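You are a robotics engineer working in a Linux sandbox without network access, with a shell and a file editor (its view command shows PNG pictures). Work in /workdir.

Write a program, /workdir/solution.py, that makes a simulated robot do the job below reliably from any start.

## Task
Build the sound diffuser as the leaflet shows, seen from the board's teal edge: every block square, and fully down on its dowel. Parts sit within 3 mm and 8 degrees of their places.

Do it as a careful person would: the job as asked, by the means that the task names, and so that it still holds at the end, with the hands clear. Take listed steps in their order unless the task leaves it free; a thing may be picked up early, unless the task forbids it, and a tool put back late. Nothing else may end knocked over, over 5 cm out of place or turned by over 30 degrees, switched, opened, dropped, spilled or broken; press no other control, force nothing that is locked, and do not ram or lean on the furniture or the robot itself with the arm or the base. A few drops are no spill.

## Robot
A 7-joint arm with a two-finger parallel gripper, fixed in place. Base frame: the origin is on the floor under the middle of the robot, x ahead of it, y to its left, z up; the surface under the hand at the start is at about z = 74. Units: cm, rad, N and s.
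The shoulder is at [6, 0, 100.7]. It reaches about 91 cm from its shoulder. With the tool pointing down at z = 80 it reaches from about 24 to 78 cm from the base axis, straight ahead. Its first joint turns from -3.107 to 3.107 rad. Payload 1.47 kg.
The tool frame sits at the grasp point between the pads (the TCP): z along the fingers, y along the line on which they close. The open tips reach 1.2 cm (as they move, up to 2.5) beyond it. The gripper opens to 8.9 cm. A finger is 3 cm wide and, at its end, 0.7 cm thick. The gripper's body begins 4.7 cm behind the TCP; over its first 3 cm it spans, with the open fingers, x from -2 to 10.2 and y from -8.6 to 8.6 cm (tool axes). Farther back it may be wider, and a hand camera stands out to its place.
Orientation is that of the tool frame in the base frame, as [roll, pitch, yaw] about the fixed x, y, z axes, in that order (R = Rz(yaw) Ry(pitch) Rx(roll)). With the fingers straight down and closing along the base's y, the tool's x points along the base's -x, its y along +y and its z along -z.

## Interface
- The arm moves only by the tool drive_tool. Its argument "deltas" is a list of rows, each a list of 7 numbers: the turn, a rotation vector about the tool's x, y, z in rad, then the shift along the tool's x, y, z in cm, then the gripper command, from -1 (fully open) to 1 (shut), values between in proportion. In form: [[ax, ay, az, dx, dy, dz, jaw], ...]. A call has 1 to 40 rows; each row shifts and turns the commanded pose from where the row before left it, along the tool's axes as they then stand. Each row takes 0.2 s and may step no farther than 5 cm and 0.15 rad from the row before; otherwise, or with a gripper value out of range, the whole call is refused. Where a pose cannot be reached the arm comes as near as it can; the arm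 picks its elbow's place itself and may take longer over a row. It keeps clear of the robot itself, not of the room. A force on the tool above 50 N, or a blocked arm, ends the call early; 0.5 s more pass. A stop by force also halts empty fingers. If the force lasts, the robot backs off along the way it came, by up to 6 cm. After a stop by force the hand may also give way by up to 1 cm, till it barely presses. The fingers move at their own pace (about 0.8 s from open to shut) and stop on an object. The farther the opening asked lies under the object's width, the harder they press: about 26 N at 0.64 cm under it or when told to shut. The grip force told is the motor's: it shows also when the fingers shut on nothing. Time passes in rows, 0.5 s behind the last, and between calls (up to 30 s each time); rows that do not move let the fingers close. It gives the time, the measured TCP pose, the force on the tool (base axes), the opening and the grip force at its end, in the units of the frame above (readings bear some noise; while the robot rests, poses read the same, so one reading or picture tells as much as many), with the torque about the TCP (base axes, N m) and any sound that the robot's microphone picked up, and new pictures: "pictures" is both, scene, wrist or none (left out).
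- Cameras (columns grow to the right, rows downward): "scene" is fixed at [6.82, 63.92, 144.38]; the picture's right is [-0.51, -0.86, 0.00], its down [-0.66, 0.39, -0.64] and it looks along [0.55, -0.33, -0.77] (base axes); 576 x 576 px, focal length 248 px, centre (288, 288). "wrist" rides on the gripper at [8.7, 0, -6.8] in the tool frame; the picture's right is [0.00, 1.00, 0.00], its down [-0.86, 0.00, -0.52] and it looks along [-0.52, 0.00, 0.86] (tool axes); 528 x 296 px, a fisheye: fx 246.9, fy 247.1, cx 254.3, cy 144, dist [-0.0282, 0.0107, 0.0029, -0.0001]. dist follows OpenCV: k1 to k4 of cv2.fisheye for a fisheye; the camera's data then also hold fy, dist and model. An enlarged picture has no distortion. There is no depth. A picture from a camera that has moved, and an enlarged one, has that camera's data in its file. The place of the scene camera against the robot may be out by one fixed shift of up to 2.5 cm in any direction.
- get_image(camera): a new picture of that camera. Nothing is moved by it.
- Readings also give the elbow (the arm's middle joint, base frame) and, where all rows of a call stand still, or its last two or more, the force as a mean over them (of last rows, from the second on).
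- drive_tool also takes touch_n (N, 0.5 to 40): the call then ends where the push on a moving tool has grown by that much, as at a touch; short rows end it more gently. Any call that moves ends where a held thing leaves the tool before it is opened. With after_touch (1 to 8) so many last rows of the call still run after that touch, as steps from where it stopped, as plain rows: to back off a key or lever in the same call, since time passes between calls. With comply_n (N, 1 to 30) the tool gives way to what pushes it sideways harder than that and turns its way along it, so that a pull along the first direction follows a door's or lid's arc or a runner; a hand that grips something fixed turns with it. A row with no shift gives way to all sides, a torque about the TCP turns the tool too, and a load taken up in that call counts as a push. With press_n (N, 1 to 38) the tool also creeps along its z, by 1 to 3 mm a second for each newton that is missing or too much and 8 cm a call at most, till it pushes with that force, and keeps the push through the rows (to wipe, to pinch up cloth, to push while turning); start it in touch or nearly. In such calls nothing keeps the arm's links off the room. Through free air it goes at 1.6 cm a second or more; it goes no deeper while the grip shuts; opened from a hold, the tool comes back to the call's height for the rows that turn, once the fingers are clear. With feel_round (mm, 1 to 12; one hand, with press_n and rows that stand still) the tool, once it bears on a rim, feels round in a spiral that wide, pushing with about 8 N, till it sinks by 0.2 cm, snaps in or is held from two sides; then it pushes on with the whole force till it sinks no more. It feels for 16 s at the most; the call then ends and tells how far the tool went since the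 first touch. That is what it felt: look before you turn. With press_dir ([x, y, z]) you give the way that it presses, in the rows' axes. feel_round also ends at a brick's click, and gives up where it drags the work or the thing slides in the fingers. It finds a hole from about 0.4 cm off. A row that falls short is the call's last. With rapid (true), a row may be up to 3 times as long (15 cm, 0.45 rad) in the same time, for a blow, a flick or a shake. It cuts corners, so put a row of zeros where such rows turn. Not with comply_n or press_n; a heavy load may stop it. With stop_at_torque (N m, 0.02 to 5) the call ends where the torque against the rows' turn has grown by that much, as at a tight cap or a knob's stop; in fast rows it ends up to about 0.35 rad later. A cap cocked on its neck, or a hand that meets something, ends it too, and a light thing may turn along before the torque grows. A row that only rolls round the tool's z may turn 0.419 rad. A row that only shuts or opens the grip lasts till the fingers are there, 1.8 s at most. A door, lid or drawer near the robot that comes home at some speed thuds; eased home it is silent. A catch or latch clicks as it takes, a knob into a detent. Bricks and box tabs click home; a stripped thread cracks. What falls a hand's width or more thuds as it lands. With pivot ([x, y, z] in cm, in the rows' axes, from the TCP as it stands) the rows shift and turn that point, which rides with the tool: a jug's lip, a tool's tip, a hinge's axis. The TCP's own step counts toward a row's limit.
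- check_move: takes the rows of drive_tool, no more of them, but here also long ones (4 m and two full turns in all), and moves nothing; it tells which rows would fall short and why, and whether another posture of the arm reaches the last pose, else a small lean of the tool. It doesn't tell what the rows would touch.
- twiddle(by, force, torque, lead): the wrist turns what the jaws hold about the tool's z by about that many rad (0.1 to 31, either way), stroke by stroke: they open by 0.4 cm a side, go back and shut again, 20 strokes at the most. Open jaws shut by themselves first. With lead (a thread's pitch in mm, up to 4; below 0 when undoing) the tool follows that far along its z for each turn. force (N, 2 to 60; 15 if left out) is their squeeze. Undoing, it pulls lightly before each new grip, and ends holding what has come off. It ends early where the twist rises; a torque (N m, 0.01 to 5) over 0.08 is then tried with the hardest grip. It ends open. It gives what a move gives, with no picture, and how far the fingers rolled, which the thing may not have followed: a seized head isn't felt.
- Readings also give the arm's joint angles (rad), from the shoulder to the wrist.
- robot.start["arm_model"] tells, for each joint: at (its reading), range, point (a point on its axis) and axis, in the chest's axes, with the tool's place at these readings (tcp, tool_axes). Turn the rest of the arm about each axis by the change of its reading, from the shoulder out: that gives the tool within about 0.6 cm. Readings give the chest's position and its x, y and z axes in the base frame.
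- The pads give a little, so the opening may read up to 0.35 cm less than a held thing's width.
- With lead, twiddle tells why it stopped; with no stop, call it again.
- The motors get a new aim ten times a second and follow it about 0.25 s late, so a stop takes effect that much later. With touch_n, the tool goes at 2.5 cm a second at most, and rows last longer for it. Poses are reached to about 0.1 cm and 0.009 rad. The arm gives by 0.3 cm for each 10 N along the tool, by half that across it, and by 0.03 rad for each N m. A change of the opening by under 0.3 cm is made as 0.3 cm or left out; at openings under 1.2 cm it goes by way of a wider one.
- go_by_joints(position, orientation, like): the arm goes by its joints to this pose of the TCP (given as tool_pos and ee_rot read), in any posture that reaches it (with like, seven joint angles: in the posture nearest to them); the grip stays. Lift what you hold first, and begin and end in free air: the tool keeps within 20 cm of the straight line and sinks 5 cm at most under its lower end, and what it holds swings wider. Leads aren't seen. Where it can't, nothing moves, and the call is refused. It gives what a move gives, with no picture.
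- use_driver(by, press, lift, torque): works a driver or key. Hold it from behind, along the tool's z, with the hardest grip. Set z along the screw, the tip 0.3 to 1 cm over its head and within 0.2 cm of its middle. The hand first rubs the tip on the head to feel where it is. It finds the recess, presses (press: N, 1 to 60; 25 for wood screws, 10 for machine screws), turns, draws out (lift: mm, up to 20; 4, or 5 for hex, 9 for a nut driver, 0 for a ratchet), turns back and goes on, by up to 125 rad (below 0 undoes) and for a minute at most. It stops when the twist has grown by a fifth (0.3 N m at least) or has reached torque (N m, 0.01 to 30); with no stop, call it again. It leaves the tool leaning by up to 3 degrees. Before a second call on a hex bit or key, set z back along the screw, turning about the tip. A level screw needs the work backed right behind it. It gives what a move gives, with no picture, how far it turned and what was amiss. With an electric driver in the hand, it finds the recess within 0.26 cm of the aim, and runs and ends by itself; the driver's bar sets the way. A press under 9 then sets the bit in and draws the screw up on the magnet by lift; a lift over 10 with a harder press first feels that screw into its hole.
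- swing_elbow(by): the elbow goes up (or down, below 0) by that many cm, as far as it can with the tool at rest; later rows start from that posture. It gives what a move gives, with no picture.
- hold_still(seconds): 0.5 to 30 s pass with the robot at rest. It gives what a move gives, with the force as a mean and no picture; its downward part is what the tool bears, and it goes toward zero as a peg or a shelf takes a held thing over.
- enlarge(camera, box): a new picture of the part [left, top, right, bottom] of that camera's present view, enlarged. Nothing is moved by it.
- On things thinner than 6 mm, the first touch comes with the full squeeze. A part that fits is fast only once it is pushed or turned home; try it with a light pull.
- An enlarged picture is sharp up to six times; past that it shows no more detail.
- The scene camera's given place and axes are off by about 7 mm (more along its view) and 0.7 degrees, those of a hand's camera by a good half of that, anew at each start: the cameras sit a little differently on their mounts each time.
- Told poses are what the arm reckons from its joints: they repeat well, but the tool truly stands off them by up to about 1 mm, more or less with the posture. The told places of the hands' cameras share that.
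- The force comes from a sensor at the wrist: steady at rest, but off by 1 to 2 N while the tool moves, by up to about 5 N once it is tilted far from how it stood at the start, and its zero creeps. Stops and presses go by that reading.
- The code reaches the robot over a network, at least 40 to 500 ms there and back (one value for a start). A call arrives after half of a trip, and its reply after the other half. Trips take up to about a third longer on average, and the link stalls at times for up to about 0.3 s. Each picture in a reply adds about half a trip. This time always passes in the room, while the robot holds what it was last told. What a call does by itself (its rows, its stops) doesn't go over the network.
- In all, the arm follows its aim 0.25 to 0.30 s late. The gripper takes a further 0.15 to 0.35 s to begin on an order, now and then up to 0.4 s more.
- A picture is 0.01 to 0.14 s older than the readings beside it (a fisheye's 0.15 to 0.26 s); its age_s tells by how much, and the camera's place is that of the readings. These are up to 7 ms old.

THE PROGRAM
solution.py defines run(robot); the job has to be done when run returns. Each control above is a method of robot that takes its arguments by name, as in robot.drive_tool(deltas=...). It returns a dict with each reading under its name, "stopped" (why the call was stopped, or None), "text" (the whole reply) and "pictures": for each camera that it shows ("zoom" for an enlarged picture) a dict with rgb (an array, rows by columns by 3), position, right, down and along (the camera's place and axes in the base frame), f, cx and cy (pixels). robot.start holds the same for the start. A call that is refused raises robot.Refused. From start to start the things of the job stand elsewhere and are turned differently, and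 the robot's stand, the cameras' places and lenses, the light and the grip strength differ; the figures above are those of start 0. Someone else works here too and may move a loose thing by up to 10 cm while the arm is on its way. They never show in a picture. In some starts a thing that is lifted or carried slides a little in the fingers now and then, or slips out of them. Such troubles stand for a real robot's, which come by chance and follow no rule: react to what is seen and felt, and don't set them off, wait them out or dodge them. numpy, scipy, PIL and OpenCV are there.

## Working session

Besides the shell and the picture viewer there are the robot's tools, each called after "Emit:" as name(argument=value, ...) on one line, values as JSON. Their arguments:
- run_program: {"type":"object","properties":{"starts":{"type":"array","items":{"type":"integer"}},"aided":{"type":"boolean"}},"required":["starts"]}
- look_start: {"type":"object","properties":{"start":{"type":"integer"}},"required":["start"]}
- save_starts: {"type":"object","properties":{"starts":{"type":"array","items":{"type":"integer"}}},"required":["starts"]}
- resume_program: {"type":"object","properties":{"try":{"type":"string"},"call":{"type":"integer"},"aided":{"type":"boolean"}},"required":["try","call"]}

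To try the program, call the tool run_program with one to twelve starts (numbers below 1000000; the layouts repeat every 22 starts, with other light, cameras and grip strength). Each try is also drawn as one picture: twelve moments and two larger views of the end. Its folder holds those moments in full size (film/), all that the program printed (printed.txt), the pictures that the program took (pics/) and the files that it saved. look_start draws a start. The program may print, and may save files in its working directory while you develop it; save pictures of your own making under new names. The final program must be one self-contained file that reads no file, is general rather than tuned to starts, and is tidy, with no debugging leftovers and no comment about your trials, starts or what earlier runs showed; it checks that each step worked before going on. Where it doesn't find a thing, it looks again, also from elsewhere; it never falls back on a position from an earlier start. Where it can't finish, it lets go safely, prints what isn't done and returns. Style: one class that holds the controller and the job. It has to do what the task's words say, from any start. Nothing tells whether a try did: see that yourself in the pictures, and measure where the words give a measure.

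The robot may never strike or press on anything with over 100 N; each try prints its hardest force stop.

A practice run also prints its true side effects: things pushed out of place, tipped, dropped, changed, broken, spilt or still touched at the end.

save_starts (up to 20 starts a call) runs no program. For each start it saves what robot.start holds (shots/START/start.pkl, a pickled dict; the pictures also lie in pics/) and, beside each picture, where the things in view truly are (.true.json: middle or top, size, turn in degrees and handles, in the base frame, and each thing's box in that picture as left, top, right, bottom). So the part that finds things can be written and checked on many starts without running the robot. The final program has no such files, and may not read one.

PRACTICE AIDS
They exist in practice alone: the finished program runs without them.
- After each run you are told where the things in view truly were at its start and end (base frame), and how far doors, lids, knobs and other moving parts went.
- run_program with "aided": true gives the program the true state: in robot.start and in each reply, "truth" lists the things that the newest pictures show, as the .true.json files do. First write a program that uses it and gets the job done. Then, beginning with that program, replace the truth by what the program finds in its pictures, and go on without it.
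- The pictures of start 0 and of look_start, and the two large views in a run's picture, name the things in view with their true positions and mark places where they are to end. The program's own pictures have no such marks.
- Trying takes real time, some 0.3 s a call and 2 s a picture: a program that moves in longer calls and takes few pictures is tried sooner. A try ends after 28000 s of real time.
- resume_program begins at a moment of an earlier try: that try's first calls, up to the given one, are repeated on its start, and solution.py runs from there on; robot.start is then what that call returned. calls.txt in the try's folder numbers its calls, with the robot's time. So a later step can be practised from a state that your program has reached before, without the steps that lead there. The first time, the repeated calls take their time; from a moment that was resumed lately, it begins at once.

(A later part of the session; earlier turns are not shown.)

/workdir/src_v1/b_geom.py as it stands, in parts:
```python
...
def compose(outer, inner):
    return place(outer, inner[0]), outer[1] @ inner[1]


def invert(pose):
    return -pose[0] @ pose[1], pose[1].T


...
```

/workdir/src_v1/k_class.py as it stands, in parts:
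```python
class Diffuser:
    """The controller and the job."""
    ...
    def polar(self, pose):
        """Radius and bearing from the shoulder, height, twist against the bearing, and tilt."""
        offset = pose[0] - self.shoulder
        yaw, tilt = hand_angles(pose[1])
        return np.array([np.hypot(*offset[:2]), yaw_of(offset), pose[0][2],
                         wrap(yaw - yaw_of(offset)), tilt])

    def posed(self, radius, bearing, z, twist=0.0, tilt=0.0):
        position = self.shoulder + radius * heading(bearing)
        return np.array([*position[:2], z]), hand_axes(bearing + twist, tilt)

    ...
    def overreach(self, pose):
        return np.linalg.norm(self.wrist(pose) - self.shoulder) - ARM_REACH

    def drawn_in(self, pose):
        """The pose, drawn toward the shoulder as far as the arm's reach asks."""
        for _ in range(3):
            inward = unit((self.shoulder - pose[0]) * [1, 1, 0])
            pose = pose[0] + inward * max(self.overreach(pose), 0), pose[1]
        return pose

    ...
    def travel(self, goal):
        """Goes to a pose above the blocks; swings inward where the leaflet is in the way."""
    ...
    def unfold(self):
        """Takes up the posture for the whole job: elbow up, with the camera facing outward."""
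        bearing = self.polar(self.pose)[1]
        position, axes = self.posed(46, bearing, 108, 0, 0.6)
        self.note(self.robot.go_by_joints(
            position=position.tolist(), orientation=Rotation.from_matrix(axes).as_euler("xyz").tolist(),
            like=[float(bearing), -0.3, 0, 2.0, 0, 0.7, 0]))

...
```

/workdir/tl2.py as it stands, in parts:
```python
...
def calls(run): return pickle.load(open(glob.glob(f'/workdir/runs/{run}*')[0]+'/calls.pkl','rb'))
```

```bash
cd /workdir && cat src/k_class.py
```

```text
class Diffuser:
    """The controller and the job."""

    def __init__(self, robot):
        self.robot = robot
        self.reading = self.pose = None
        self.note(robot.start)
        self.shoulder = np.add(robot.start["chest position"], robot.start["arm_model"]["point"][1])
        self.opening = FULL_OPENING
        self.camera = local(self.pose, robot.start["pictures"]["wrist"]["position"])
        self.mount = np.zeros(6)  # the error in the wrist camera's given pose
        self.white = None
        self.board = None
        self.leaflet = None
        self.plan = {}  # the colour that belongs on each cell
        self.built = {}  # the block that stands on each cell
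        self.loose = []  # the blocks on the table
        self.load = None  # the block in the hand, with its pose in the tool's frame

    # ------------------------------------------------------------ moving

    def note(self, reading):
        self.reading = reading
        self.pose = (np.array(reading["tool_pos"], float),
                     Rotation.from_euler("xyz", reading["ee_rot"]).as_matrix())
        return reading

    def drive(self, poses, **options):
        """Goes through the poses, a row for each. False if it was stopped on the way."""
        jaw = float(np.clip(1 - 2 * self.opening / FULL_OPENING, -1, 1))
        rows = []
        for before, after in zip([self.pose] + poses, poses):
            shift, axes = compose(invert(before), after)
            rows.append([*Rotation.from_matrix(axes).as_rotvec().tolist(), *shift.tolist(), jaw])
        for first in range(0, len(rows), 40):
            if self.note(self.robot.drive_tool(deltas=rows[first:first + 40], **options))["stopped"]:
                return False
        return True

    def rest(self):
        self.note(self.robot.hold_still(seconds=0.6))

    def set_fingers(self, opening):
        self.opening = opening
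        self.drive([self.pose] * 3)

    def shift(self, by, step=3.0, **options):
        count = int(np.linalg.norm(by) / step) + 1
        return self.drive([(self.pose[0] + by * k / count, self.pose[1])
                           for k in range(1, count + 1)], **options)

    def polar(self, pose):
        """Radius and bearing from the shoulder, height, twist against the bearing, and tilt."""
        offset = pose[0] - self.shoulder
        yaw, tilt = hand_angles(pose[1])
        return np.array([np.hypot(*offset[:2]), yaw_of(offset), pose[0][2],
                         wrap(yaw - yaw_of(offset)), tilt])

    def posed(self, radius, bearing, z, twist=0.0, tilt=0.0):
        position = self.shoulder + radius * heading(bearing)
        return np.array([*position[:2], z]), hand_axes(bearing + twist, tilt)

    def wrist(self, pose):
        """Where the forearm ends."""
        flange = pose[0] - HAND_LENGTH * pose[1][:, 2]
        return flange + WRIST_OFFSET * (pose[1] @ unit(local(pose, self.shoulder) * [1, 1, 0]))

    def overreach(self, pose):
        return np.linalg.norm(self.wrist(pose) - self.shoulder) - ARM_REACH

    def drawn_in(self, pose):
        """The pose, drawn toward the shoulder as far as the arm's reach asks."""
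        for _ in range(3):
            inward = unit((self.shoulder - pose[0]) * [1, 1, 0])
            pose = pose[0] + inward * max(self.overreach(pose), 0), pose[1]
        return pose

    def arc(self, start, end):
        """Poses from one to the other, round the shoulder."""
        start, end = self.polar(start), self.polar(end)
        radius, bearing, z, twist, tilt = end - start
        length = np.linalg.norm([radius, bearing * max(start[0], end[0]), z])
        count = int(max(length / 3.5, np.hypot(bearing + twist, tilt) / 0.13)) + 1
        return [self.drawn_in(self.posed(*between))
                for between in np.linspace(start, end, count + 1)[1:]]

    def column(self, pose, load=None):
        """Poses from this one up to where the hand and its load clear all blocks."""
        lowest = pose[0][2] - 2.9
        if load:
            half = half_size(load.colour)
            lowest = min(lowest, place(compose(pose, load.pose), box_corners(-half, half))[:, 2].min())
        rise = max(CRUISE_Z - lowest, 0)
        return [self.drawn_in((pose[0] + z * UP, pose[1]))
                for z in np.linspace(0, rise, int(rise / 2) + 2)]

    def rise(self):
        return self.drive(self.column(self.pose, self.load)[1:])

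    def travel(self, goal):
        """Goes to a pose above the blocks; swings inward where the leaflet is in the way."""
        for radius in (99, 60, 54, 48, 42, 36):
            inner = [self.posed(min(radius, r), *rest) for r, *rest in map(self.polar, (self.pose, goal))]
            stops = [self.pose, goal] if radius == 99 else [self.pose, *inner, goal]
            path = [pose for pair in zip(stops, stops[1:]) for pose in self.arc(*pair)]
            if self.leaflet is None:
                break
            room = [gaps(self.hand_boxes(pose, self.opening, self.load), [self.leaflet])[0] for pose in path]
            if min(room) >= min(3.0, room[0] - 0.2, room[-1] - 0.2):
                break
        return self.drive(path)

    def unfold(self):
        """Takes up the posture for the whole job: elbow up, with the camera facing outward."""
        bearing = self.polar(self.pose)[1]
        position, axes = self.posed(46, bearing, 108, 0, 0.6)
        self.note(self.robot.go_by_joints(
            position=position.tolist(), orientation=Rotation.from_matrix(axes).as_euler("xyz").tolist(),
            like=[float(bearing), -0.3, 0, 2.0, 0, 0.7, 0]))

    # ------------------------------------------------------------ clearance

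    def hand_boxes(self, pose, opening, load=None):
        boxes = [boxed(pose, low, high) for low, high in [*HAND_BOXES, *finger_boxes(opening)]]
        wrist = self.wrist(pose)
        along = unit(self.shoulder - wrist)
        across = unit(np.cross(UP, along))
        forearm = wrist, np.column_stack([along, across, np.cross(along, across)])
        boxes.append(boxed(forearm, np.array([-5.0, -7, -5.5]), np.array([25.0, 7, 5.5])))
        if load:
            boxes.append((compose(pose, load.pose), half_size(load.colour)))
        return boxes

    def board_boxes(self):
        """The board and the brackets at its corners."""
        low, high = np.array([-BOARD_HALF, BOARD_NEAR, -BOARD_THICK]), np.array([BOARD_HALF, BOARD_FAR, 0.0])
        boxes = [boxed(self.board, low, high)]
        for corner in box_corners(low, high)[::2]:
            middle = corner - np.sign(corner) * [1.0, 1.0, 0.0]
            boxes.append(boxed(self.board, middle - [2.6, 2.6, 0.0], middle + [2.6, 2.6, BOARD_THICK]))
        return boxes

    def fixed_boxes(self):
        return [self.leaflet, *map(solid, self.built.values())]

    def room(self, poses, opening, load, boxes):
        """How far each of the boxes stays from the hand and its load at these poses."""
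        return gaps([box for pose in poses for box in self.hand_boxes(pose, opening, load)], boxes)

    # ------------------------------------------------------------ looking

    def look(self, box=None):
        """A view from the wrist camera: all of it, or a part of it enlarged."""
        self.rest()
        if box is None:
            picture = self.robot.get_image(camera="wrist")["pictures"]["wrist"]
        else:
            picture = self.robot.enlarge(camera="wrist", box=list(box))["pictures"]["zoom"]
        axes = np.column_stack([picture["right"], picture["down"], picture["along"]])
        view = SimpleNamespace(
            rgb=picture["rgb"], hand=self.pose, dist=picture.get("dist"),
            told=(place(self.pose, self.camera), Rotation.from_matrix(axes).as_matrix()),
            focal=np.array([picture["f"], picture.get("fy", picture["f"])]),
            centre=np.array([picture["cx"], picture["cy"]]) - 0.5)
        view.pose = camera_pose(view, self.mount)
        view.white = guess_white(view.rgb) if self.white is None else self.white
        view.smooth = cv2.GaussianBlur(view.rgb.astype(np.float32), (0, 0), 0.7)
        view.relief = (2 * np.sqrt((view.smooth + 4) / (view.white + 4))).astype(np.float32)
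        view.colours = colour_maps(view.smooth, view.white)
        view.usable = usable_pixels(view, self.reading["width"])
        return view

    def look_from(self, pose, box=None):
        if not self.travel(pose):
            raise RuntimeError("the arm was stopped on its way to a viewpoint")
        return self.look(box)

    def find_board(self):
        first = self.polar(self.pose)[1]
        for bearing, radius in itertools.product((first / 2, 0.0, 1.0, -0.8), (46, 54)):
            view = self.look_from(self.posed(radius, bearing, 108, 0, 0.6))
            self.board = spot_board(view, view.pose[0])
            if self.board and self.measure_board():
                return
        raise RuntimeError("the board was not found")

    def measure_board(self):
        """Looks at the board from all round, which also tells how the camera sits on the hand."""
        radius, bearing, *_ = self.polar(self.board)
        self.white = guess_white(self.look_from(self.posed(radius - 6, bearing, 108, 0, 0.85), WIDE).rgb)
        views = []
        for twist, z, tilt, outward in ((0, 100, 0.5, -3), (2.5, 100, 0, 4), (1.57, 100, 0.4, -2),
                                        (1.57, 91, 0, 1), (0, 91, 0, 0), (-1.57, 91, 0, 1),
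                                        (-2.5, 100, 0, 4), (0, 100, 0, 2)):
            position = self.board[0] + outward * heading(bearing + twist)
            pose = np.array([*position[:2], z]), hand_axes(bearing + twist, tilt)
            views.append(self.look_from(pose, WIDE))
        mount, board, error = calibrate(views, self.board)
        if error < 1.0:
            self.mount, self.board = mount, board
        return error < 1.0

    def read_leaflet(self):
        """Reads the plan until two places of view agree on it."""
        radius, bearing, *_ = self.polar(self.board)
        panels = []
        for (z, twist), aside in itertools.product(((108, 0.0), (112, -0.4), (112, 0.4), (104, 0.0)),
                                                   (-0.3, -0.55, 0.0, 0.3)):
            pose = self.posed(radius - 6, bearing + aside, z, twist - 0.7 * aside, 0.9)
            panel = read_panel(self.look_from(pose, WIDE))
            if panel:
                panels.append(panel)
                agreeing = [other for other in panels if other.plan == panel.plan]
                if np.linalg.norm(agreeing[0].eye - panel.eye) > 8:
                    self.plan, self.leaflet = panel.plan, leaflet_box(agreeing)
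                    return
        raise RuntimeError("the leaflet could not be read")

    def on_table(self, point):
        """Whether a loose block could stand here."""
        block = [((np.array([*point[:2], TABLE_Z + 1]), np.eye(3)), np.ones(3))]
        return (20 < self.polar((point, np.eye(3)))[0] < 92
                and gaps(block, [self.board_boxes()[0], self.leaflet]).min() > -0.5)

    def survey(self, offset=0.0):
        """Finds all the loose blocks anew."""
        bearing = self.polar(self.board)[1] + offset
        poses = [self.posed(50, bearing + aside, 108, 0, 0.7) for aside in (-0.75, -0.25, 0.25, 0.75)]
        poses += [self.posed(42, bearing + aside, 104, 0, 0.2) for aside in (0.9, 0.3, -0.3, -0.9)]
        views = [self.look_from(pose) for pose in poses]
        self.loose = find_blocks(views, table_map(self.board[0], 66, 0.4), self.on_table, self.fixed_boxes())

    def search(self, point):
        """Finds anew the loose blocks round this point."""
        radius, bearing, *_ = self.polar((point, np.eye(3)))
        radius = np.clip(radius - 4, 38, 60)
        tilt = 0.5 + (self.polar((point, np.eye(3)))[0] - radius - 4) / 40
        self.rise()
        views = [self.look_from(self.posed(radius, bearing + aside / radius, 106, 0, tilt))
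                 for aside in (-12, 0, 12)]
        found = find_blocks(views, table_map(point, 26, 0.4), self.on_table, self.fixed_boxes())
        found = [block for block in found if apart(block.pose[0], point) < 22]
        self.loose = found + [block for block in self.loose if apart(block.pose[0], point) > 20
                              and all(apart(block.pose[0], new.pose[0]) > 3.6 for new in found)]

    def still_there(self, block, view):
        """Refines a block's pose from a view close above it. False if it has gone."""
        boxes = self.fixed_boxes() + [solid(other) for other in self.loose if other is not block]
        pose, met = fit_block([view], block.colour, block.pose, ON_TABLE, (0.6, 0.3, 0.15), boxes)
        if met * np.sqrt(colour_share([view], block.colour, pose, boxes)[0]) < SURE:
            return False
        block.pose = pose
        return True

    def measure_load(self, view):
        """Finds how the block sits in the fingers. False if it isn't there."""
        x, y, z = view.hand[1].T
        colour, before = self.load.colour, compose(view.hand, self.load.pose)
        pose, met = fit_block([view], colour, before, np.array([[*x, 0, 0, 0], [*z, 0, 0, 0], [0, 0, 0, *y]]),
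                              (0.6, 0.3, 0.15))
        swing = (pose[1] - before[1]) @ (HEIGHT[colour] * UP)
        if np.linalg.norm(swing) < 0.2:  # too little to tell: keep the foot's place, and the old axes
            pose = pose[0] - swing / 2, before[1]
        self.load.pose = compose(invert(view.hand), pose)
        return met > SURE

    def follow_board(self, view):
        """Corrects the board's pose, as it has some play in its brackets."""
        boxes = [solid(block) for block in self.loose]
        if self.load:
            boxes.append((compose(view.hand, self.load.pose), half_size(self.load.colour) + 0.3))
        self.board = fit_board(view, self.board, list(self.built.values()), boxes)
        for cell, block in self.built.items():
            block.pose = self.seat(cell)

    # ------------------------------------------------------------ picking

    def grasps(self, block, tilts, skews):
        """The ways to take a block by its top that the arm can reach, each with its cost."""
        others = [other for other in self.loose if other is not block]
        boxes = [*map(solid, others), *self.board_boxes(), *self.fixed_boxes()]
        top = block.pose[0] + half_size(block.colour) * UP
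        for side, tilt, skew, aside in itertools.product(range(4), tilts, skews, (0.0, -0.7, 0.7)):
            yaw = yaw_of(block.pose[1][:, 0]) + side * np.pi / 2 + skew
            tip = tip_reach(SIDE) * np.cos(tilt) + 1.5 * np.sin(tilt)
            position = top + (tip - GRIP_DEPTH) * UP + (aside - 1.3 * np.sin(tilt)) * heading(yaw)
            pose = position, hand_axes(yaw, tilt)
            twist = abs(self.polar(pose)[3])
            if twist > TWIST_LIMIT or self.overreach(pose) > 0:
                continue
            load = SimpleNamespace(colour=block.colour, pose=compose(invert(pose), block.pose))
            way = self.column(pose, load)
            swept = [(compose(step, load.pose), half_size(block.colour))
                     for step in way if apart(step[0], position) > 0.1]
            for play in (2.2, 1.2):
                opening = SIDE * (np.cos(skew) + abs(np.sin(skew))) + play
                room = gaps(swept + [box for step in way[::3] for box in self.hand_boxes(step, opening)], boxes)
                if room[len(others):].min() < 0.2:
                    continue
                blockers = [other for other, gap in zip(others, room) if gap < 0.45]
                cost = (100 * len(blockers) + 10 * (tilt > 0) + 3 * tilt + 8 * abs(skew) + 2 * abs(aside)
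                        + 0.3 * twist - 0.6 * play - min(room.min(), 2.0))
                yield SimpleNamespace(block=block, pose=pose, opening=opening, load=load, cost=cost,
                                      blockers=blockers, upright=tilt == 0)

    def best_grasp(self, blocks):
        """The best grasp of any of these blocks: from straight above if possible, else leaning."""
        found = []
        for tilts, skews in (([0], [0]), (np.arange(0.15, 1.0, 0.15), [0]),
                             (np.arange(0.3, 1.0, 0.15), [-0.4, -0.2, 0.2, 0.4])):
            found += [grasp for block in blocks for grasp in self.grasps(block, tilts, skews)]
            if any(not grasp.blockers for grasp in found):
                break
        if not found:
            raise RuntimeError(f"a {blocks[0].colour} block is out of reach")
        return min(found, key=lambda grasp: grasp.cost)

    def pick(self, grasp):
        """Takes the block and lifts it. False, with the table looked at again, if that fails."""
        block, self.opening = grasp.block, grasp.opening
        if not self.still_there(block, self.look_from(self.column(grasp.pose)[-1], WIDE)):
            self.search(block.pose[0])
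            return False
        pose = compose(block.pose, invert(grasp.load.pose))
        *way, above = self.column(pose)
        if self.travel(above) and self.drive(way[::-1], touch_n=5):
            self.set_fingers(0.0)
            if SIDE - 0.4 < self.reading["width"] < grasp.opening - 0.5:
                self.loose = [other for other in self.loose if other is not block]
                self.load = SimpleNamespace(colour=block.colour, pose=compose(invert(self.pose), block.pose))
                self.load.pose[0][1] = 0.0
                return self.rise() or self.recover()
            self.set_fingers(grasp.opening)
        self.search(block.pose[0])
        return False

    def recover(self):
        text, where = self.reading["text"][-300:], self.pose[0]
        self.look(WIDE)
        self.load = None
        self.set_fingers(FULL_OPENING)
        self.search(where)
        raise RuntimeError("lost: " + text)

    def free_spot(self):
        """A hand pose that sets the load down on a bare place in easy reach."""
        points = np.float32([block.pose[0][:2] for block in self.loose] + [self.board[0][:2], self.pose[0][:2]] + self.known)
        hull = cv2.convexHull(points)
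        boxes = [*map(solid, self.loose), *self.board_boxes(), *self.fixed_boxes()]
        tilt, z = self.polar(self.pose)[4], TABLE_Z - place(compose((0 * UP, self.pose[1]), self.load.pose), -half_size(self.load.colour) * UP)[2]
        bearing, options = self.polar(self.board)[1], []
        for radius, aside in itertools.product(range(40, 66, 4), np.arange(-0.9, 0.91, 0.08)):
            for twist in (0.0, -0.6, 0.6):
                pose = self.posed(radius, bearing + aside, z, twist, tilt)
                if cv2.pointPolygonTest(hull, pose[0][:2].tolist(), True) < -2:
                    continue
                round_it = gaps([(compose(pose, self.load.pose), half_size(self.load.colour))], boxes).min()
                if round_it > 2.5:
                    room = self.room([pose], RELEASE_OPENING + 1, None, boxes).min()
                    if room > 1:
                        options.append((min(round_it, 8) + min(room, 3) - apart(pose[0], self.pose[0]) / 30 - abs(twist), pose))
        if not options:
            raise RuntimeError("there is no bare place to set a block down")
        return max(options, key=lambda option: option[0])[1]

    def park(self):
        """Sets the load down on the table, where it can be taken from straight above."""
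        pose = self.free_spot()
        *way, above = self.column(pose, self.load)
        if not self.travel(above):
            return self.recover()
        self.drive(way[:0:-1], touch_n=5) and self.shift((pose[0][2] - 1 - self.pose[0][2]) * UP, 0.25, touch_n=5)
        position, axes = compose(self.pose, self.load.pose)
        position[2] = TABLE_Z + HEIGHT[self.load.colour] / 2
        self.loose.append(SimpleNamespace(colour=self.load.colour, pose=(position, spin(yaw_of(axes[:, 0])))))
        self.let_go()

    def let_go(self):
        self.set_fingers(max(RELEASE_OPENING, self.reading["width"] + 1.2))
        self.load = None
        self.rise()

    def fetch(self, colour):
        """Takes a block of this colour, upright, after moving what stands in the way."""
        for attempt in range(12):
            blocks = [block for block in self.loose if block.colour == colour]
            if not blocks:
                self.survey(0.2 * np.sin(attempt + 1))
                continue
            grasp = self.best_grasp(blocks)
            for _ in range(4):
                if grasp.blockers:
                    grasp = self.best_grasp(grasp.blockers)
            if grasp.blockers:
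                raise RuntimeError(f"no {colour} block can be got at")
            if self.pick(grasp):
                if grasp.upright and any(grasp.block is block for block in blocks):
                    return
                self.park()
        raise RuntimeError(f"no {colour} block could be taken")

    # ------------------------------------------------------------ placing

    def seat(self, cell, quarter=0):
        """The pose of the block that belongs on a cell."""
        middle = cell_centre(cell) + HEIGHT[self.plan[cell]] / 2 * UP
        return compose(self.board, (middle, spin(quarter * np.pi / 2)))

    def placing(self, cell):
        """The hand's pose with the load seated on a cell, turned to where there is most room."""
        boxes, options = self.fixed_boxes() + [solid(block) for block in self.loose], []
        for quarter in range(4):
            pose = compose(self.seat(cell, quarter), invert(self.load.pose))
            twist, room = abs(self.polar(pose)[3]), self.room([pose], RELEASE_OPENING, None, boxes)
            fixed = 1 + len(self.built)
            if twist < TWIST_LIMIT and room[:fixed].min() > 0.1:
                options.append((twist - 4 * room[fixed:].min(initial=1.5), quarter))
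        return min(options)[1]

    def foot(self):
        """The middle of the load's underside."""
        return place(compose(self.pose, self.load.pose), -half_size(self.load.colour) * UP)

    def line_up(self, point):
        """Brings the load's foot over a point."""
        for _ in range(4):
            self.rest()
            error = (point - self.foot()) * [1, 1, 0]
            if np.linalg.norm(error) < 0.06:
                break
            self.shift(error)

    def set_on(self, cell):
        """Sets the load on its dowel and lets go."""
        quarter = self.placing(cell)
        if not self.travel(self.column(compose(self.seat(cell, quarter), invert(self.load.pose)), self.load)[-1]):
            return self.recover()
        for attempt in range(4):
            view = self.look(WIDE)
            if not self.measure_load(view):
                return self.recover()
            self.follow_board(view)
            dowel = place(self.board, cell_centre(cell))
            pose = compose(self.seat(cell, quarter), invert(self.load.pose))
            entry = 0.6 + max([DOWEL_HEIGHT] + [HEIGHT[block.colour] for other, block in self.built.items()
                                                if apart(other, cell) < 1.5])
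            if self.drive(self.column((pose[0] + entry * UP, pose[1]), self.load)[::-1], touch_n=5):
                self.line_up(dowel)
                if self.shift((dowel[2] + DOWEL_HEIGHT + 0.4 - self.foot()[2]) * UP, 0.4, touch_n=5):
                    self.line_up(dowel)
                    self.shift((dowel[2] - 0.6 - self.foot()[2]) * UP, 0.2, touch_n=10)
                    if self.foot()[2] > dowel[2] + 0.4:
                        self.drive([self.pose] * 5, press_n=12, feel_round=3)
                    if self.foot()[2] < dowel[2] + 0.4:
                        self.built[cell] = SimpleNamespace(colour=self.load.colour, pose=self.seat(cell))
                        self.let_go()
                        return self.check_seat(cell)
            self.rise()
        raise RuntimeError("a block would not go onto its dowel")

    def check_seat(self, cell):
        view, block = self.look(WIDE), self.built[cell]
        self.follow_board(view)
        boxes = [solid(other) for other in [*self.loose, *self.built.values()] if other is not block]
        pose, met = fit_block([view], block.colour, block.pose, np.eye(6)[[0, 1, 2, 5]], (0.6, 0.3, 0.15), boxes)
        offset, axes = compose(invert(block.pose), pose)
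        return np.r_[offset * 10, np.degrees(yaw_of(axes[:, 0])), met]

    # ------------------------------------------------------------ the job

    def build(self):
        self.unfold()
        self.find_board()
        self.read_leaflet()
        self.survey()
        self.known = [block.pose[0][:2] for block in self.loose]
        for colour in HEIGHT:
            for cell in sorted((cell for cell in self.plan if self.plan[cell] == colour), key=lambda cell: -cell[1]):
                self.fetch(colour)
                self.set_on(cell)
        self.travel(self.posed(45, self.polar(self.board)[1], 108, 0, 0.6))


def run(robot):
    Diffuser(robot).build()
```

```bash
cd /workdir && cat mk.sh dev.py tr.sh tl2.py lm.py x1.py; ls runs
```

```text
#!/bin/bash
cd /workdir
python3 - "$1" <<'P'
import glob,sys
parts=[open(f).read().strip('\n') for f in sorted(glob.glob('src/*.py'))]
if sys.argv[1]!='final': parts.append(open(sys.argv[1] or 'dev.py').read().strip('\n'))
open('solution.py','w').write('\n\n\n'.join(parts)+'\n')
P
python3 -m py_compile solution.py && wc -l solution.py
import pickle, traceback, time, sys
np.set_printoptions(suppress=True,linewidth=200,precision=2)
class Spy:
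    def __init__(s,r): s.r=r; s.start=r.start; s.Refused=r.Refused; s.log=[]; s.n=0
    def __getattr__(s,name):
        def f(**k):
            o=getattr(s.r,name)(**k); s.n+=1
            fr=sys._getframe(1); names=[]
            while fr and len(names)<5: names.append(fr.f_code.co_name); fr=fr.f_back
            s.log.append(dict(n=s.n,call=name,by=names,args={a:(b if a!='deltas' else (len(b),b[-1][-1])) for a,b in k.items()},**{a:b for a,b in o.items() if a not in('pictures',)}))
            return o
        return f
class Dev(Diffuser):
    def __init__(s,r):
        s.views=[]; s.lines=[]; super().__init__(Spy(r))
    def say(s,*a): s.lines.append('%d t%.0f '%(s.robot.n,s.reading['time'])+' '.join(str(x) for x in a))
    def look(s,box=None):
        v=super().look(box); fr=sys._getframe(1); tag=fr.f_code.co_name
        while tag in('look_from','<listcomp>'): fr=fr.f_back; tag=fr.f_code.co_name
        cp=lambda b:SimpleNamespace(colour=b.colour,pose=(b.pose[0].copy(),b.pose[1].copy()))
        s.views.append(dict(tag=tag,n=s.robot.n,rgb=v.rgb,hand=v.hand,dist=v.dist,opening=s.reading['width'],told=v.told,focal=v.focal,centre=v.centre,mount=s.mount,white0=v.white,board=s.board,leaflet=s.leaflet,
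            load=s.load and cp(s.load),loose=[cp(b) for b in s.loose],built={c:cp(b) for c,b in s.built.items()},plan=s.plan))
        return v
    def drive(s,poses,**k):
        ok=super().drive(poses,**k)
        if not ok or 'press_n' in k: s.say('stop',k,'foot',local(s.board,s.foot()) if s.load else None,'F',s.reading['contact_force'],s.reading['torque'],str(s.reading['stopped'])[:90].replace('the force on the tool changed by as much as was asked','touch')[:60] if 'press_n' not in k else s.reading['text'].split('\n')[-1][:100])
        elif np.linalg.norm(s.pose[0]-poses[-1][0])>.6: s.say('short',s.pose[0]-poses[-1][0],s.polar(s.pose),s.reading['joint angles'])
        return ok
def traced(name):
    def f(s,*a):
        b0=s.board; r=getattr(Diffuser,name)(s,*a)
        if name=='follow_board': s.say(name,local(b0,s.board[0])[:2]*10,round(float(np.degrees(yaw_of((b0[1].T@s.board[1])[:,0]))),2))
        if name=='measure_board': s.say(name,r,s.mount*10,s.board[0],np.degrees(Rotation.from_matrix(s.board[1]).as_euler('xyz')))
        if name in('survey','search'): s.say(name,len(s.loose),[round(float(b.score),2) for b in s.loose if getattr(b,'score',1)<.7])
        if name=='pick': g=a[0]; s.say(name,r,g.block.colour,g.block.pose[0],s.polar(g.pose),round(g.opening,1),'w',s.reading['width'])
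        if name=='measure_load': s.say(name,r,s.load.pose[0]-[0,0,HEIGHT[s.load.colour]/2],round(float(np.degrees(np.arcsin(s.load.pose[1][0,2]))),1))
        if name in('park','set_on','read_leaflet'): s.say(name,a,r)
        return r
    setattr(Dev,name,f)
for n in ('measure_board','survey','search','pick','measure_load','park','set_on','read_leaflet','follow_board'): traced(n)
def run(robot):
    d=Dev(robot)
    try: d.build()
    except Exception: print(traceback.format_exc()[-700:])
    print('built',len(d.built),'calls',d.robot.n,'pics',len(d.views),'t',d.reading['time'],'feel',sum('press_n' in l for l in d.lines),'searches',sum(' search ' in l for l in d.lines))
    open('trace.txt','w').write('\n'.join(d.lines)+'\n'); pickle.dump(d.views,open('log.pkl','wb')); pickle.dump(d.robot.log,open('calls.pkl','wb'))
#!/bin/bash
# unusual lines of a trace
python3 - "$@" <<'P'
import sys,glob,re
for run in sys.argv[1:]:
  for d in sorted(glob.glob(f'/workdir/runs/{run}*')):
    print('==',d.split('/')[-1])
    for l in open(d+'/trace.txt'):
        w=l.split()
        if len(w)<3: continue
        nums=[float(x) for x in re.findall(r'-?\d+\.\d*(?:e-?\d+)?',l)]
        if w[2]=='pick' and w[3]=='True' and 3.9<nums[-1]<4.1: continue
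        if w[2]=='measure_load' and w[3]=='True' and abs(nums[0])<.9 and abs(nums[2]-.37)<.22 and abs(nums[3])<2: continue
        if w[2]=='follow_board' and max(abs(nums[0]),abs(nums[1]))<1.6: continue
        if w[2]=='stop' and "'touch_n': 10" in l and 'touch' in l[40:] and (abs(nums[2])<.2 or .8<nums[2]<1.2): continue
        if w[2]=='stop' and 'press_n' in l and abs(nums[2])<.15: continue
        if w[2]=='stop' and "'touch_n': 5" in l and 'None' not in l and abs(nums[2]+1.5)<.2: continue
        if w[2]=='set_on' and len(nums)==5 and max(map(abs,nums[:2]))<1.6 and abs(nums[2])<2.2 and abs(nums[3])<2.5 and nums[4]>.75: continue
        if w[2] in('read_leaflet','park','measure_board'): continue
        print(re.sub(r'\s+',' ',l)[:170])
P
import pickle,time,json,sys,glob
for f in sorted(glob.glob('/workdir/src/*.py')): exec(open(f).read())
from PIL import Image
np.set_printoptions(suppress=True,linewidth=200,precision=2)
def mk(d):
    v=SimpleNamespace(**d); v.pose=camera_pose(v,v.mount); v.smooth=cv2.GaussianBlur(v.rgb.astype('f'),(0,0),.7)
    v.white=v.white0; v.colours=colour_maps(v.smooth,v.white); v.usable=usable_pixels(v,v.opening)
    v.relief=(2*np.sqrt((v.smooth+4)/(v.white+4))).astype('f')
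    return v
def raw(run): return pickle.load(open(glob.glob(f'/workdir/runs/{run}*')[0]+'/log.pkl','rb'))
def load(run,tags=None): return [mk(d) for d in raw(run) if tags is None or d['tag'] in tags]
def calls(run): return pickle.load(open(glob.glob(f'/workdir/runs/{run}*')[0]+'/calls.pkl','rb'))
import sys,cv2,numpy as np,pickle
# usage: lm.py run cols size idx...
L=pickle.load(open(sys.argv[1]+'/log.pkl','rb')); cols,size=int(sys.argv[2]),int(sys.argv[3])
idx=[int(i) for i in sys.argv[4:]] or range(len(L))
ims=[]
for i in idx:
    a=L[i]['rgb'][...,::-1].copy(); a=cv2.resize(a,(size,size),interpolation=cv2.INTER_AREA if size<a.shape[0] else cv2.INTER_CUBIC); cv2.putText(a,f"{i} {L[i].get('tag','')}",(3,14),0,0.45,(0,255,255),1); ims.append(a)
while len(ims)%cols: ims.append(np.zeros_like(ims[0]))
cv2.imwrite('tmp/l.png',np.vstack([np.hstack(ims[i:i+cols]) for i in range(0,len(ims),cols)]))
np.set_printoptions(suppress=True,linewidth=200,precision=2)
def run(robot):
    d=Diffuser.__new__(Diffuser); d.robot=robot; d.note(robot.start); d.opening=0.
    seat=np.array([62.28,5.11,78.37]); R0=hand_axes(0.)
    def st(): return '%s r%s F%s'%((d.pose[0]-seat)*10,np.round(Rotation.from_matrix(d.pose[1]@R0.T).as_rotvec()*1e3),np.array(d.reading['contact_force']))
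    for name,opt in (('press',dict(press_n=12)),('comply2',dict(press_n=12,comply_n=2)),('comply4',dict(press_n=18,comply_n=4))):
        for off in ([.17,0],[0,-.25],[-.25,.25]):
            d.shift((seat[2]+1.7-d.pose[0][2])*UP,1)
            for _ in range(2): d.rest(); d.drive([(seat+[*off,1.7],R0)])
            d.rest(); d.shift(-2.2*UP,.2,touch_n=10); a=st(); t=d.reading['time']
            d.drive([d.pose]*5,**opt); print(name,off,a.split(' r')[0],'->',st(),'%.1fs'%(d.reading['time']-t),d.reading['stopped'])
    print(d.reading['text'][-200:])
003_start1
004_start1
005_start1
006_start1
007_start1
007_start10
007_start14
007_start16
007_start20
007_start6
008_start3
009_start3
010_start0
010_start14
010_start19
010_start6
011_start3
```

```bash
cd /workdir && ls runs/010_start19 runs/010_start19/film runs/010_start0; cat runs/010_start19/printed.txt | tail -30; tail -5 runs/010_start19/calls.txt; ls shots | head -30; cat t_plan.py; ls tmp | head -50
```

```text
runs/010_start0:
calls.pkl
calls.txt
film
film.png
log.pkl
pics
printed.txt
solution.py
trace.txt

runs/010_start19:
calls.pkl
calls.txt
film
film.png
log.pkl
pics
printed.txt
solution.py
trace.txt

runs/010_start19/film:
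00_0s.png
01_17s.png
02_36s.png
03_48s.png
04_69s.png
05_93s.png
06_130s.png
07_157s.png
08_186s.png
09_208s.png
10_246s.png
11_279s.png
py", line 1073, in build
    self.set_on(cell)
    ~~~~~~~~~~~^^^^^^
  File "solution.py", line 1111, in f
    b0=s.board; r=getattr(Diffuser,name)(s,*a)
                  ~~~~~~~~~~~~~~~~~~~~~~^^^^^^
  File "solution.py", line 1030, in set_on
    return self.recover()
           ~~~~~~~~~~~~^^
  File "solution.py", line 936, in recover
    raise RuntimeError("lost: " + text)
RuntimeError: lost: ]
elbow: [23.2, 11.91, 121.9]
joints allow a turn about the tool's z of: [3.316, -3.316]
chest position: [-0.01, -0.0, 100.69]
chest axes: [[1.0, 0.0001, 0.0], [-0.0001, 1.0, 0.0], [0.0, 0.0, 1.0]]
heard: thud
stopped in row 5: the held thing left the tool; the commanded pose is now the measured one

built 4 calls 171 pics 37 t 278.6 feel 2 searches 1
167 275.9 s hold_still
168 275.9 s get_image
169 277.4 s drive_tool
170 278.6 s hold_still
171 278.7 s get_image
0
1
10
11
12
13
14
15
16
17
18
19
2
20
21
22
23
3
4
5
6
7
8
9
import pickle,time,sys
exec(open('solution.py').read())
DB=pickle.load(open('tmp/db.pkl','rb'))
P=[['brown','blue','tan','red','brown'],['red','tan',None,'brown','blue'],[None,'brown','red','blue','tan'],['tan','red','blue',None,'red']]
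for s,D in DB.items():
    if D['board'] is None: continue
    d=Diffuser(SimpleNamespace(start=pickle.load(open(f'shots/{s}/start.pkl','rb')))); d.board=D['board']
    d.leaflet=((np.array([300.,0,0]),np.eye(3)),np.ones(3)); d.plan={(c,3-r):P[r][c] for r in range(4) for c in range(5) if P[r][c]}
    d.loose=[SimpleNamespace(colour=n,pose=(c,spin(y))) for n,c,y in D['blocks']]; d.known=[b.pose[0][:2] for b in d.loose]; out=[]; t=time.time()
    try:
      for colour in HEIGHT:
        for cell in [c for c in d.plan if d.plan[c]==colour]:
            for _ in range(6):
                bl=[b for b in d.loose if b.colour==colour]
                if not bl: break
                g=d.best_grasp(bl)
                while g.blockers: g=d.best_grasp(g.blockers); out.append('B')
                d.loose=[b for b in d.loose if b is not g.block]; d.load=g.load; d.pose=g.pose
                if g.upright and g.block.colour==colour:
                    q=d.placing(cell); tw=d.polar(compose(d.seat(cell,q),invert(d.load.pose)))[3]
                    out.append('.' if abs(tw)<.8 else 'q'); d.built[cell]=SimpleNamespace(colour=colour,pose=d.seat(cell)); break
                p=d.free_spot(); c=compose(p,g.load.pose); d.loose.append(SimpleNamespace(colour=g.block.colour,pose=c))
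                out.append('[%s r%.0f t%.2f o%.1f]'%(g.block.colour,d.polar(g.block.pose)[0],d.polar(g.pose)[4],g.opening))
    except RuntimeError as e: out.append(str(e)+str([(np.round(local(d.board,b.pose[0]),1).tolist(),round(d.polar(b.pose)[0]),round(float(np.degrees(wrap(yaw_of(b.pose[1][:,0])-d.polar(b.pose)[1],np.pi/2))))) for b in bl]))
    print(s,''.join(out),round(time.time()-t))
a.png
b.png
cal.pkl
db.pkl
l.png
s0.png
sc0.png
sc1.png
sc2.png
sc3.png
x.npy
```

View /workdir/start0/pics/000_scene.png

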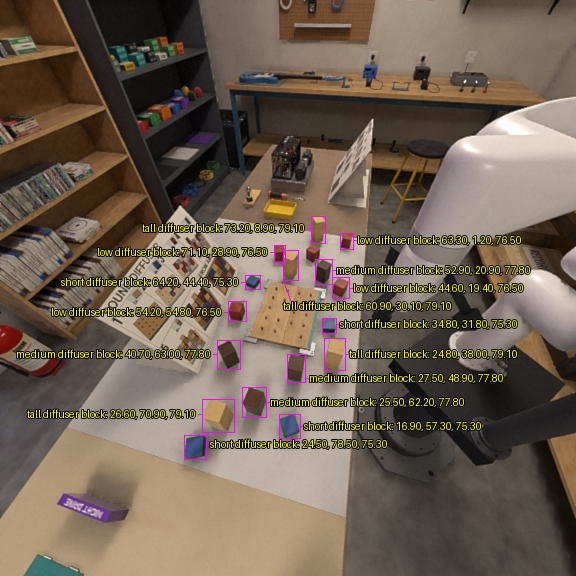

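```bash
cd /workdir && cat > t_s.py <<'E'
from tl2 import *
for run,n in (('010_start0',202),('010_start19',158)):
    C=calls(run)
    for c in C[n-5:n+3]:
        print(c['n'],c['call'],c['by'][:3],c['args'],'t',c.get('time'),c.get('tool_pos'),'w',c.get('width'),'F',c.get('contact_force'),c.get('heard'),c.get('stopped'))
    print([k for k in C[n-1]])
E
python3 t_s.py; tail -4 runs/010_start0/trace.txt; tail -4 runs/010_start19/trace.txt; cat shots/0/*.true.json shots/0/pics/*.true.json 2>/dev/null | head -c 900; ls shots/0
```

```text
198 enlarge ['look', 'look', 'look_from'] {'camera': 'wrist', 'box': [106, 0, 402, 296]} t None None w None F None None None
199 drive_tool ['drive', 'drive', 'travel'] {'deltas': (1, -0.3932584269662922)} t 385.5 [44.59, 19.46, 90.21] w 6.19 F [-0.2, 0.1, 0.2] None None
200 drive_tool ['drive', 'drive', 'pick'] {'deltas': (6, -0.3932584269662922), 'touch_n': 5} t 390.5 [44.59, 19.51, 79.47] w 6.19 F [-0.4, -0.2, 0.4] None None
201 drive_tool ['drive', 'drive', 'set_fingers'] {'deltas': (3, 1.0)} t 392.3 [44.57, 19.5, 79.45] w 3.99 F [-0.2, 0.0, 0.5] None None
202 drive_tool ['drive', 'drive', 'rise'] {'deltas': (7, 1.0)} t 393.9 [44.56, 19.51, 88.79] w 1.5 F [0.0, 0.2, 0.3] None stopped in row 5: the held thing left the tool; the commanded pose is now the measured one
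203 hold_still ['rest', 'look', 'look'] {'seconds': 0.6} t 395.1 [44.55, 19.5, 88.77] w 0.0 F [-0.3, 0.0, 0.1] None None
204 enlarge ['look', 'look', 'recover'] {'camera': 'wrist', 'box': [106, 0, 402, 296]} t None None w None F None None None
205 drive_tool ['drive', 'drive', 'set_fingers'] {'deltas': (3, -1.0)} t 397.6 [44.55, 19.5, 88.77] w 8.86 F [-0.3, -0.2, 0.0] None None
['n', 'call', 'by', 'args', 'stopped', 'text', 'time', 'tool_pos', 'ee_rot', 'contact_force', 'torque', 'width', 'gripper_force', 'joint angles', 'elbow', "joints allow a turn about the tool's z of", 'chest position', 'chest axes', 'stopped in row 5']
154 drive_tool ['drive', 'drive', 'travel'] {'deltas': (1, -0.3932584269662922)} t 255.7 [65.85, 32.98, 90.16] w 6.19 F [-0.1, 0.3, -0.3] None None
155 drive_tool ['drive', 'drive', 'pick'] {'deltas': (6, -0.3932584269662922), 'touch_n': 5} t 260.6 [65.74, 33.06, 79.44] w 6.19 F [-0.1, 0.1, -0.2] None None
156 drive_tool ['drive', 'drive', 'set_fingers'] {'deltas': (3, 1.0)} t 262.2 [65.73, 33.05, 79.43] w 4.0 F [0.0, 0.2, -0.2] None None
157 drive_tool ['drive', 'drive', 'rise'] {'deltas': (7, 1.0)} t 264.2 [65.71, 33.06, 92.66] w 4.0 F [-0.1, 0.2, -0.8] None None
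158 drive_tool ['drive', 'drive', 'travel'] {'deltas': (5, 1.0)} t 265.9 [53.35, 41.57, 92.61] w 0.0 F [0.7, 0.0, 0.2] thud stopped in row 5: the held thing left the tool; the commanded pose is now the measured one
159 hold_still ['rest', 'look', 'look'] {'seconds': 0.6} t 267.0 [53.34, 41.52, 92.64] w 0.0 F [0.2, 0.3, 0.1] None None
160 enlarge ['look', 'look', 'recover'] {'camera': 'wrist', 'box': [106, 0, 402, 296]} t None None w None F None None None
161 drive_tool ['drive', 'drive', 'set_fingers'] {'deltas': (3, -1.0)} t 269.4 [53.34, 41.52, 92.63] w 8.88 F [-0.1, 0.2, 0.0] None None
['n', 'call', 'by', 'args', 'stopped', 'text', 'time', 'tool_pos', 'ee_rot', 'contact_force', 'torque', 'width', 'gripper_force', 'joint angles', 'elbow', "joints allow a turn about the tool's z of", 'chest position', 'chest axes', 'heard', 'stopped in row 5']
195 t381 follow_board [0.06 0.62] -0.02
195 t381 set_on ((2, 0),) [ 0.07  0.12  0.1  -0.72  1.  ]
202 t394 stop {} foot [ 13.93 -15.64   7.81] F [0.0, 0.2, 0.3] [-0.02, -0.01, -0.01] stopped in row 5: the held thing left the tool; the commande
215 t408 search 13 []
150 t251 set_on ((2, 0),) [ 0.12 -0.12 -0.24 -0.06  1.  ]
157 t264 pick True red [65.8  33.02 76.54] [68.32  0.5  79.47 -0.32  0.  ] 6.2 w 4.0
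158 t266 stop {} foot [ 4.33  6.25 11.76] F [0.7, 0.0, 0.2] [-0.01, 0.1, -0.01] stopped in row 5: the held thing left the tool; the commande
171 t279 search 12 []
{"time_s": 0.0, "things": [{"name": "medium diffuser block", "centre": [27.5, 48.9, 77.8], "size": [4.0, 4.0, 7.6], "yaw": 46.0, "tilt": 0, "foot_top_z": [74.0, 81.6], "box": [287, 354, 305, 382]}, {"name": "short diffuser block", "centre": [24.5, 78.5, 75.3], "size": [4.0, 4.0, 2.5], "yaw": -23.0, "tilt": 0, "foot_top_z": [74.0, 76.5], "box": [184, 435, 206, 459]}, {"name": "tall diffuser block", "centre": [26.6, 70.9, 79.1], "size": [4.0, 4.0, 10.2], "yaw": 45.0, "tilt": 0, "foot_top_z": [74.0, 84.2], "box": [202, 399, 234, 432]}, {"name": "low diffuser block", "centre": [63.3, 1.2, 76.5], "size": [4.0, 4.0, 5.1], "yaw": -136.0, "tilt": 0, "foot_top_z": [74.0, 79.1], "box": [340, 233, 353, 249]}, {"name": "medium diffuser block", "centre": [40.7, 63.0, 77.8], "size": [4.0, 4.0, 7.6], "yaw": -89.0, "tilt": 0, "foot_top_z": [74.0, 81.6], "box": [217, 340, 240, 369]}, {"name": "low diffuspics
start.pkl
```

View /workdir/runs/010_start19/film.png

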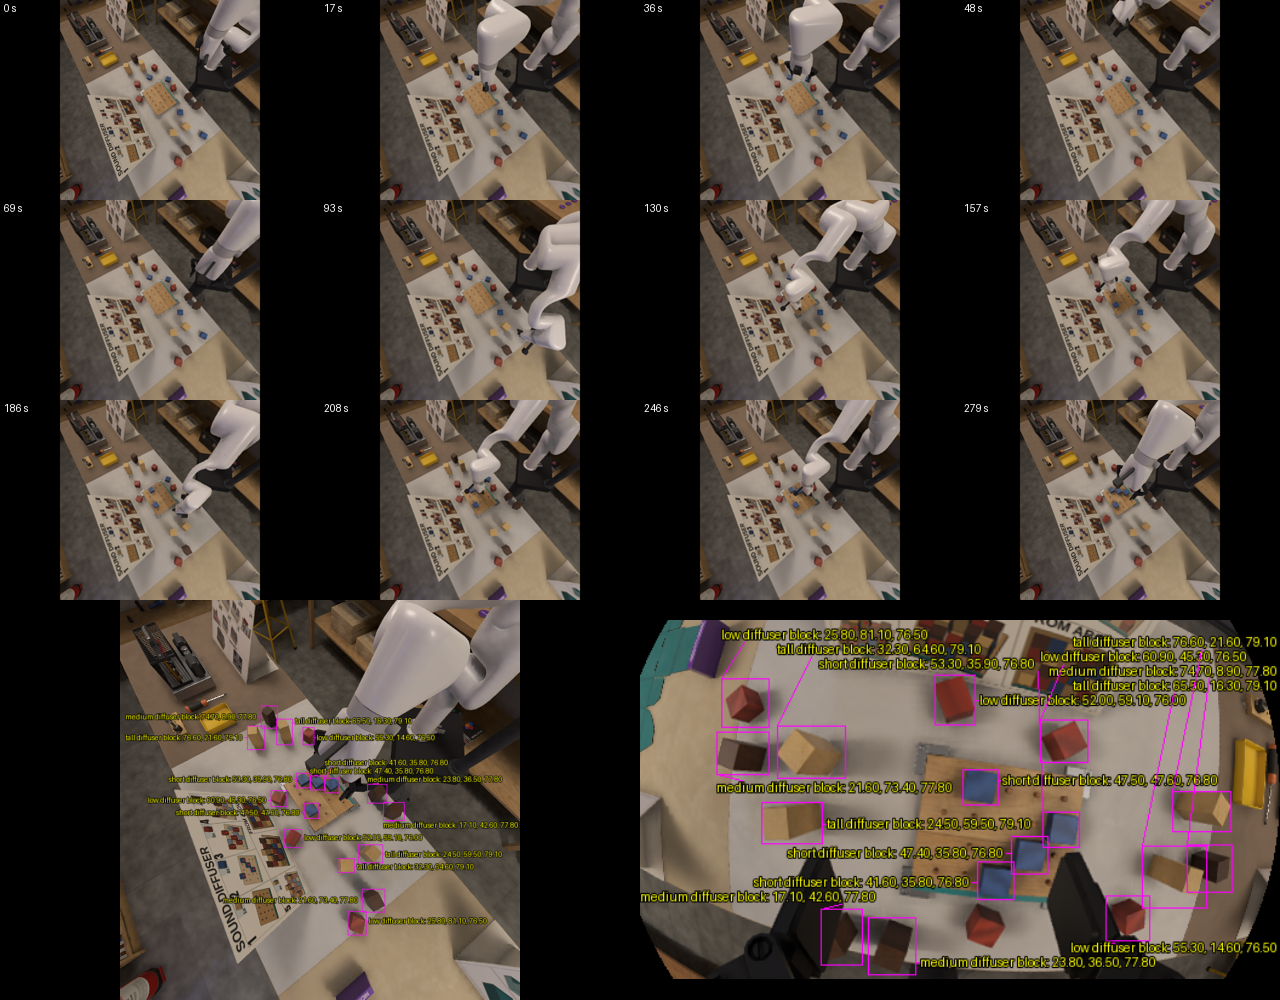

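```bash
cd /workdir && cat > x2.py <<'E'
np.set_printoptions(suppress=True,linewidth=200,precision=2)
def run(robot):
    d=Diffuser(robot); d.unfold(); d.travel(d.posed(48,0.3,106,0,0.3))
    out=[]
    def rows(path):
        r=[]
        for a,b in zip([d.pose]+path,path):
            s,ax=compose(invert(a),b); r.append([*Rotation.from_matrix(ax).as_rotvec().tolist(),*s.tolist(),-1.])
        return r
    first=True
    for tilt in (1.1,-.58):
      for twist in (0,.6,1.2,2.0):
        line=''
        for r in range(28,84,4):
            g=d.posed(r,.3,77,twist,tilt); up=d.posed(r,.3,90,twist,tilt)
            if d.overreach(g)>0: line+='  -'; continue
            a=d.polar(d.pose); b=d.polar(up)
            o=robot.check_move(deltas=rows([d.drawn_in(d.posed(*x)) for x in np.linspace(a,b,9)[1:]]+[g]))
            out.append((tilt,twist,r,o['text']))
            if first: print({k:v for k,v in o.items() if k!='pictures'}); first=False
            line+='  x' if 'short' in o['text'] and 'no row' not in o['text'].lower() else '  o'
        print(tilt,twist,line)
    open('cm.txt','w').write('\n'.join(map(str,out)))
E
./mk.sh x2.py
```

```text
1103 solution.py
```

Emit:
run_program(starts=[3])

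```text
start 3: the program ran to its end; ended at 33 s after 89 calls; force stops 0; side effects: none; picture: runs/012_start3/film.png
truly, at the start (base frame, cm): medium diffuser block middle [54.1, 19.6, 77.8], turned -81.0 degrees; short diffuser block middle [71.8, 22.0, 75.3], turned -34.0 degrees; tall diffuser block middle [70.8, 32.9, 79.1], turned 56.0 degrees; low diffuser block middle [40.5, -5.3, 76.5], turned -174.0 degrees; medium diffuser block middle [45.9, 41.8, 77.8], turned 148.0 degrees; low diffuser block middle [38.5, -12.1, 76.5], turned 171.0 degrees; tall diffuser block middle [68.7, -22.5, 79.1], turned -49.0 degrees; medium diffuser block middle [37.3, -44.5, 77.8], turned 73.0 degrees; short diffuser block middle [49.3, -29.1, 75.3], turned 139.0 degrees; medium diffuser block middle [43.7, 29.3, 77.8], turned 90.0 degrees; low diffuser block middle [51.0, -37.0, 76.5], turned 132.0 degrees; short diffuser block middle [69.9, 5.5, 75.3], turned 9.0 degrees; tall diffuser block middle [71.2, -3.5, 79.1], turned 4.0 degrees; tall diffuser block middle [42.3, 21.6, 79.1], turned 152.0 degrees; low diffuser block middle [59.4, 25.6, 76.5], turned 2.0 degrees; short diffuser block middle [60.2, 35.2, 75.3], turned 58.0 degrees
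truly, at the end (base frame, cm): medium diffuser block middle [54.1, 19.6, 77.8], turned -81.0 degrees; short diffuser block middle [71.8, 22.0, 75.3], turned -34.0 degrees; tall diffuser block middle [70.8, 32.9, 79.1], turned 56.0 degrees; low diffuser block middle [40.5, -5.3, 76.5], turned -174.0 degrees; medium diffuser block middle [45.9, 41.8, 77.8], turned 148.0 degrees; low diffuser block middle [38.5, -12.1, 76.5], turned 171.0 degrees; tall diffuser block middle [68.7, -22.5, 79.1], turned -49.0 degrees; medium diffuser block middle [37.3, -44.5, 77.8], turned 73.0 degrees; short diffuser block middle [49.3, -29.1, 75.3], turned 139.0 degrees; medium diffuser block middle [43.7, 29.3, 77.8], turned 90.0 degrees; low diffuser block middle [51.0, -37.0, 76.5], turned 132.0 degrees; short diffuser block middle [69.9, 5.5, 75.3], turned 9.0 degrees; tall diffuser block middle [71.2, -3.5, 79.1], turned 4.0 degrees; tall diffuser block middle [42.3, 21.6, 79.1], turned 152.0 degrees; low diffuser block middle [59.4, 25.6, 76.5], turned 2.0 degrees; short diffuser block middle [60.2, 35.2, 75.3], turned 58.0 degrees
{'stopped': None, 'text': "would fall short: row 7, 8, 9 (row 7: the arm would meet the robot's body; short by 1.1 cm and 0.035 rad; no clear posture reaches the last pose from here; it does with the tool turned by [0.227, 0.07, 0.471] rad about the base axes)", 'would fall short': "row 7, 8, 9 (row 7: the arm would meet the robot's body; short by 1.1 cm and 0.035 rad; no clear posture reaches the last pose from here; it does with the tool turned by [0.227, 0.07, 0.471] rad about the base axes)"}
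1.1 0   x  x  x  o  o  o  o  o  o  o  o  o  o  o
1.1 0.6   x  o  o  o  o  o  o  o  o  o  o  o  o  o
1.1 1.2   o  o  o  o  o  o  o  o  o  o  o  o  -  -
1.1 2.0   o  o  o  o  o  o  o  o  -  -  -  -  -  -
-0.58 0   o  o  o  o  o  o  o  o  -  -  -  -  -  -
-0.58 0.6   o  o  o  o  o  o  o  o  -  -  -  -  -  -
-0.58 1.2   o  o  o  o  o  o  o  o  o  o  -  -  -  -
-0.58 2.0   o  o  o  o  o  o  o  o  o  o  o  o  o  -
```

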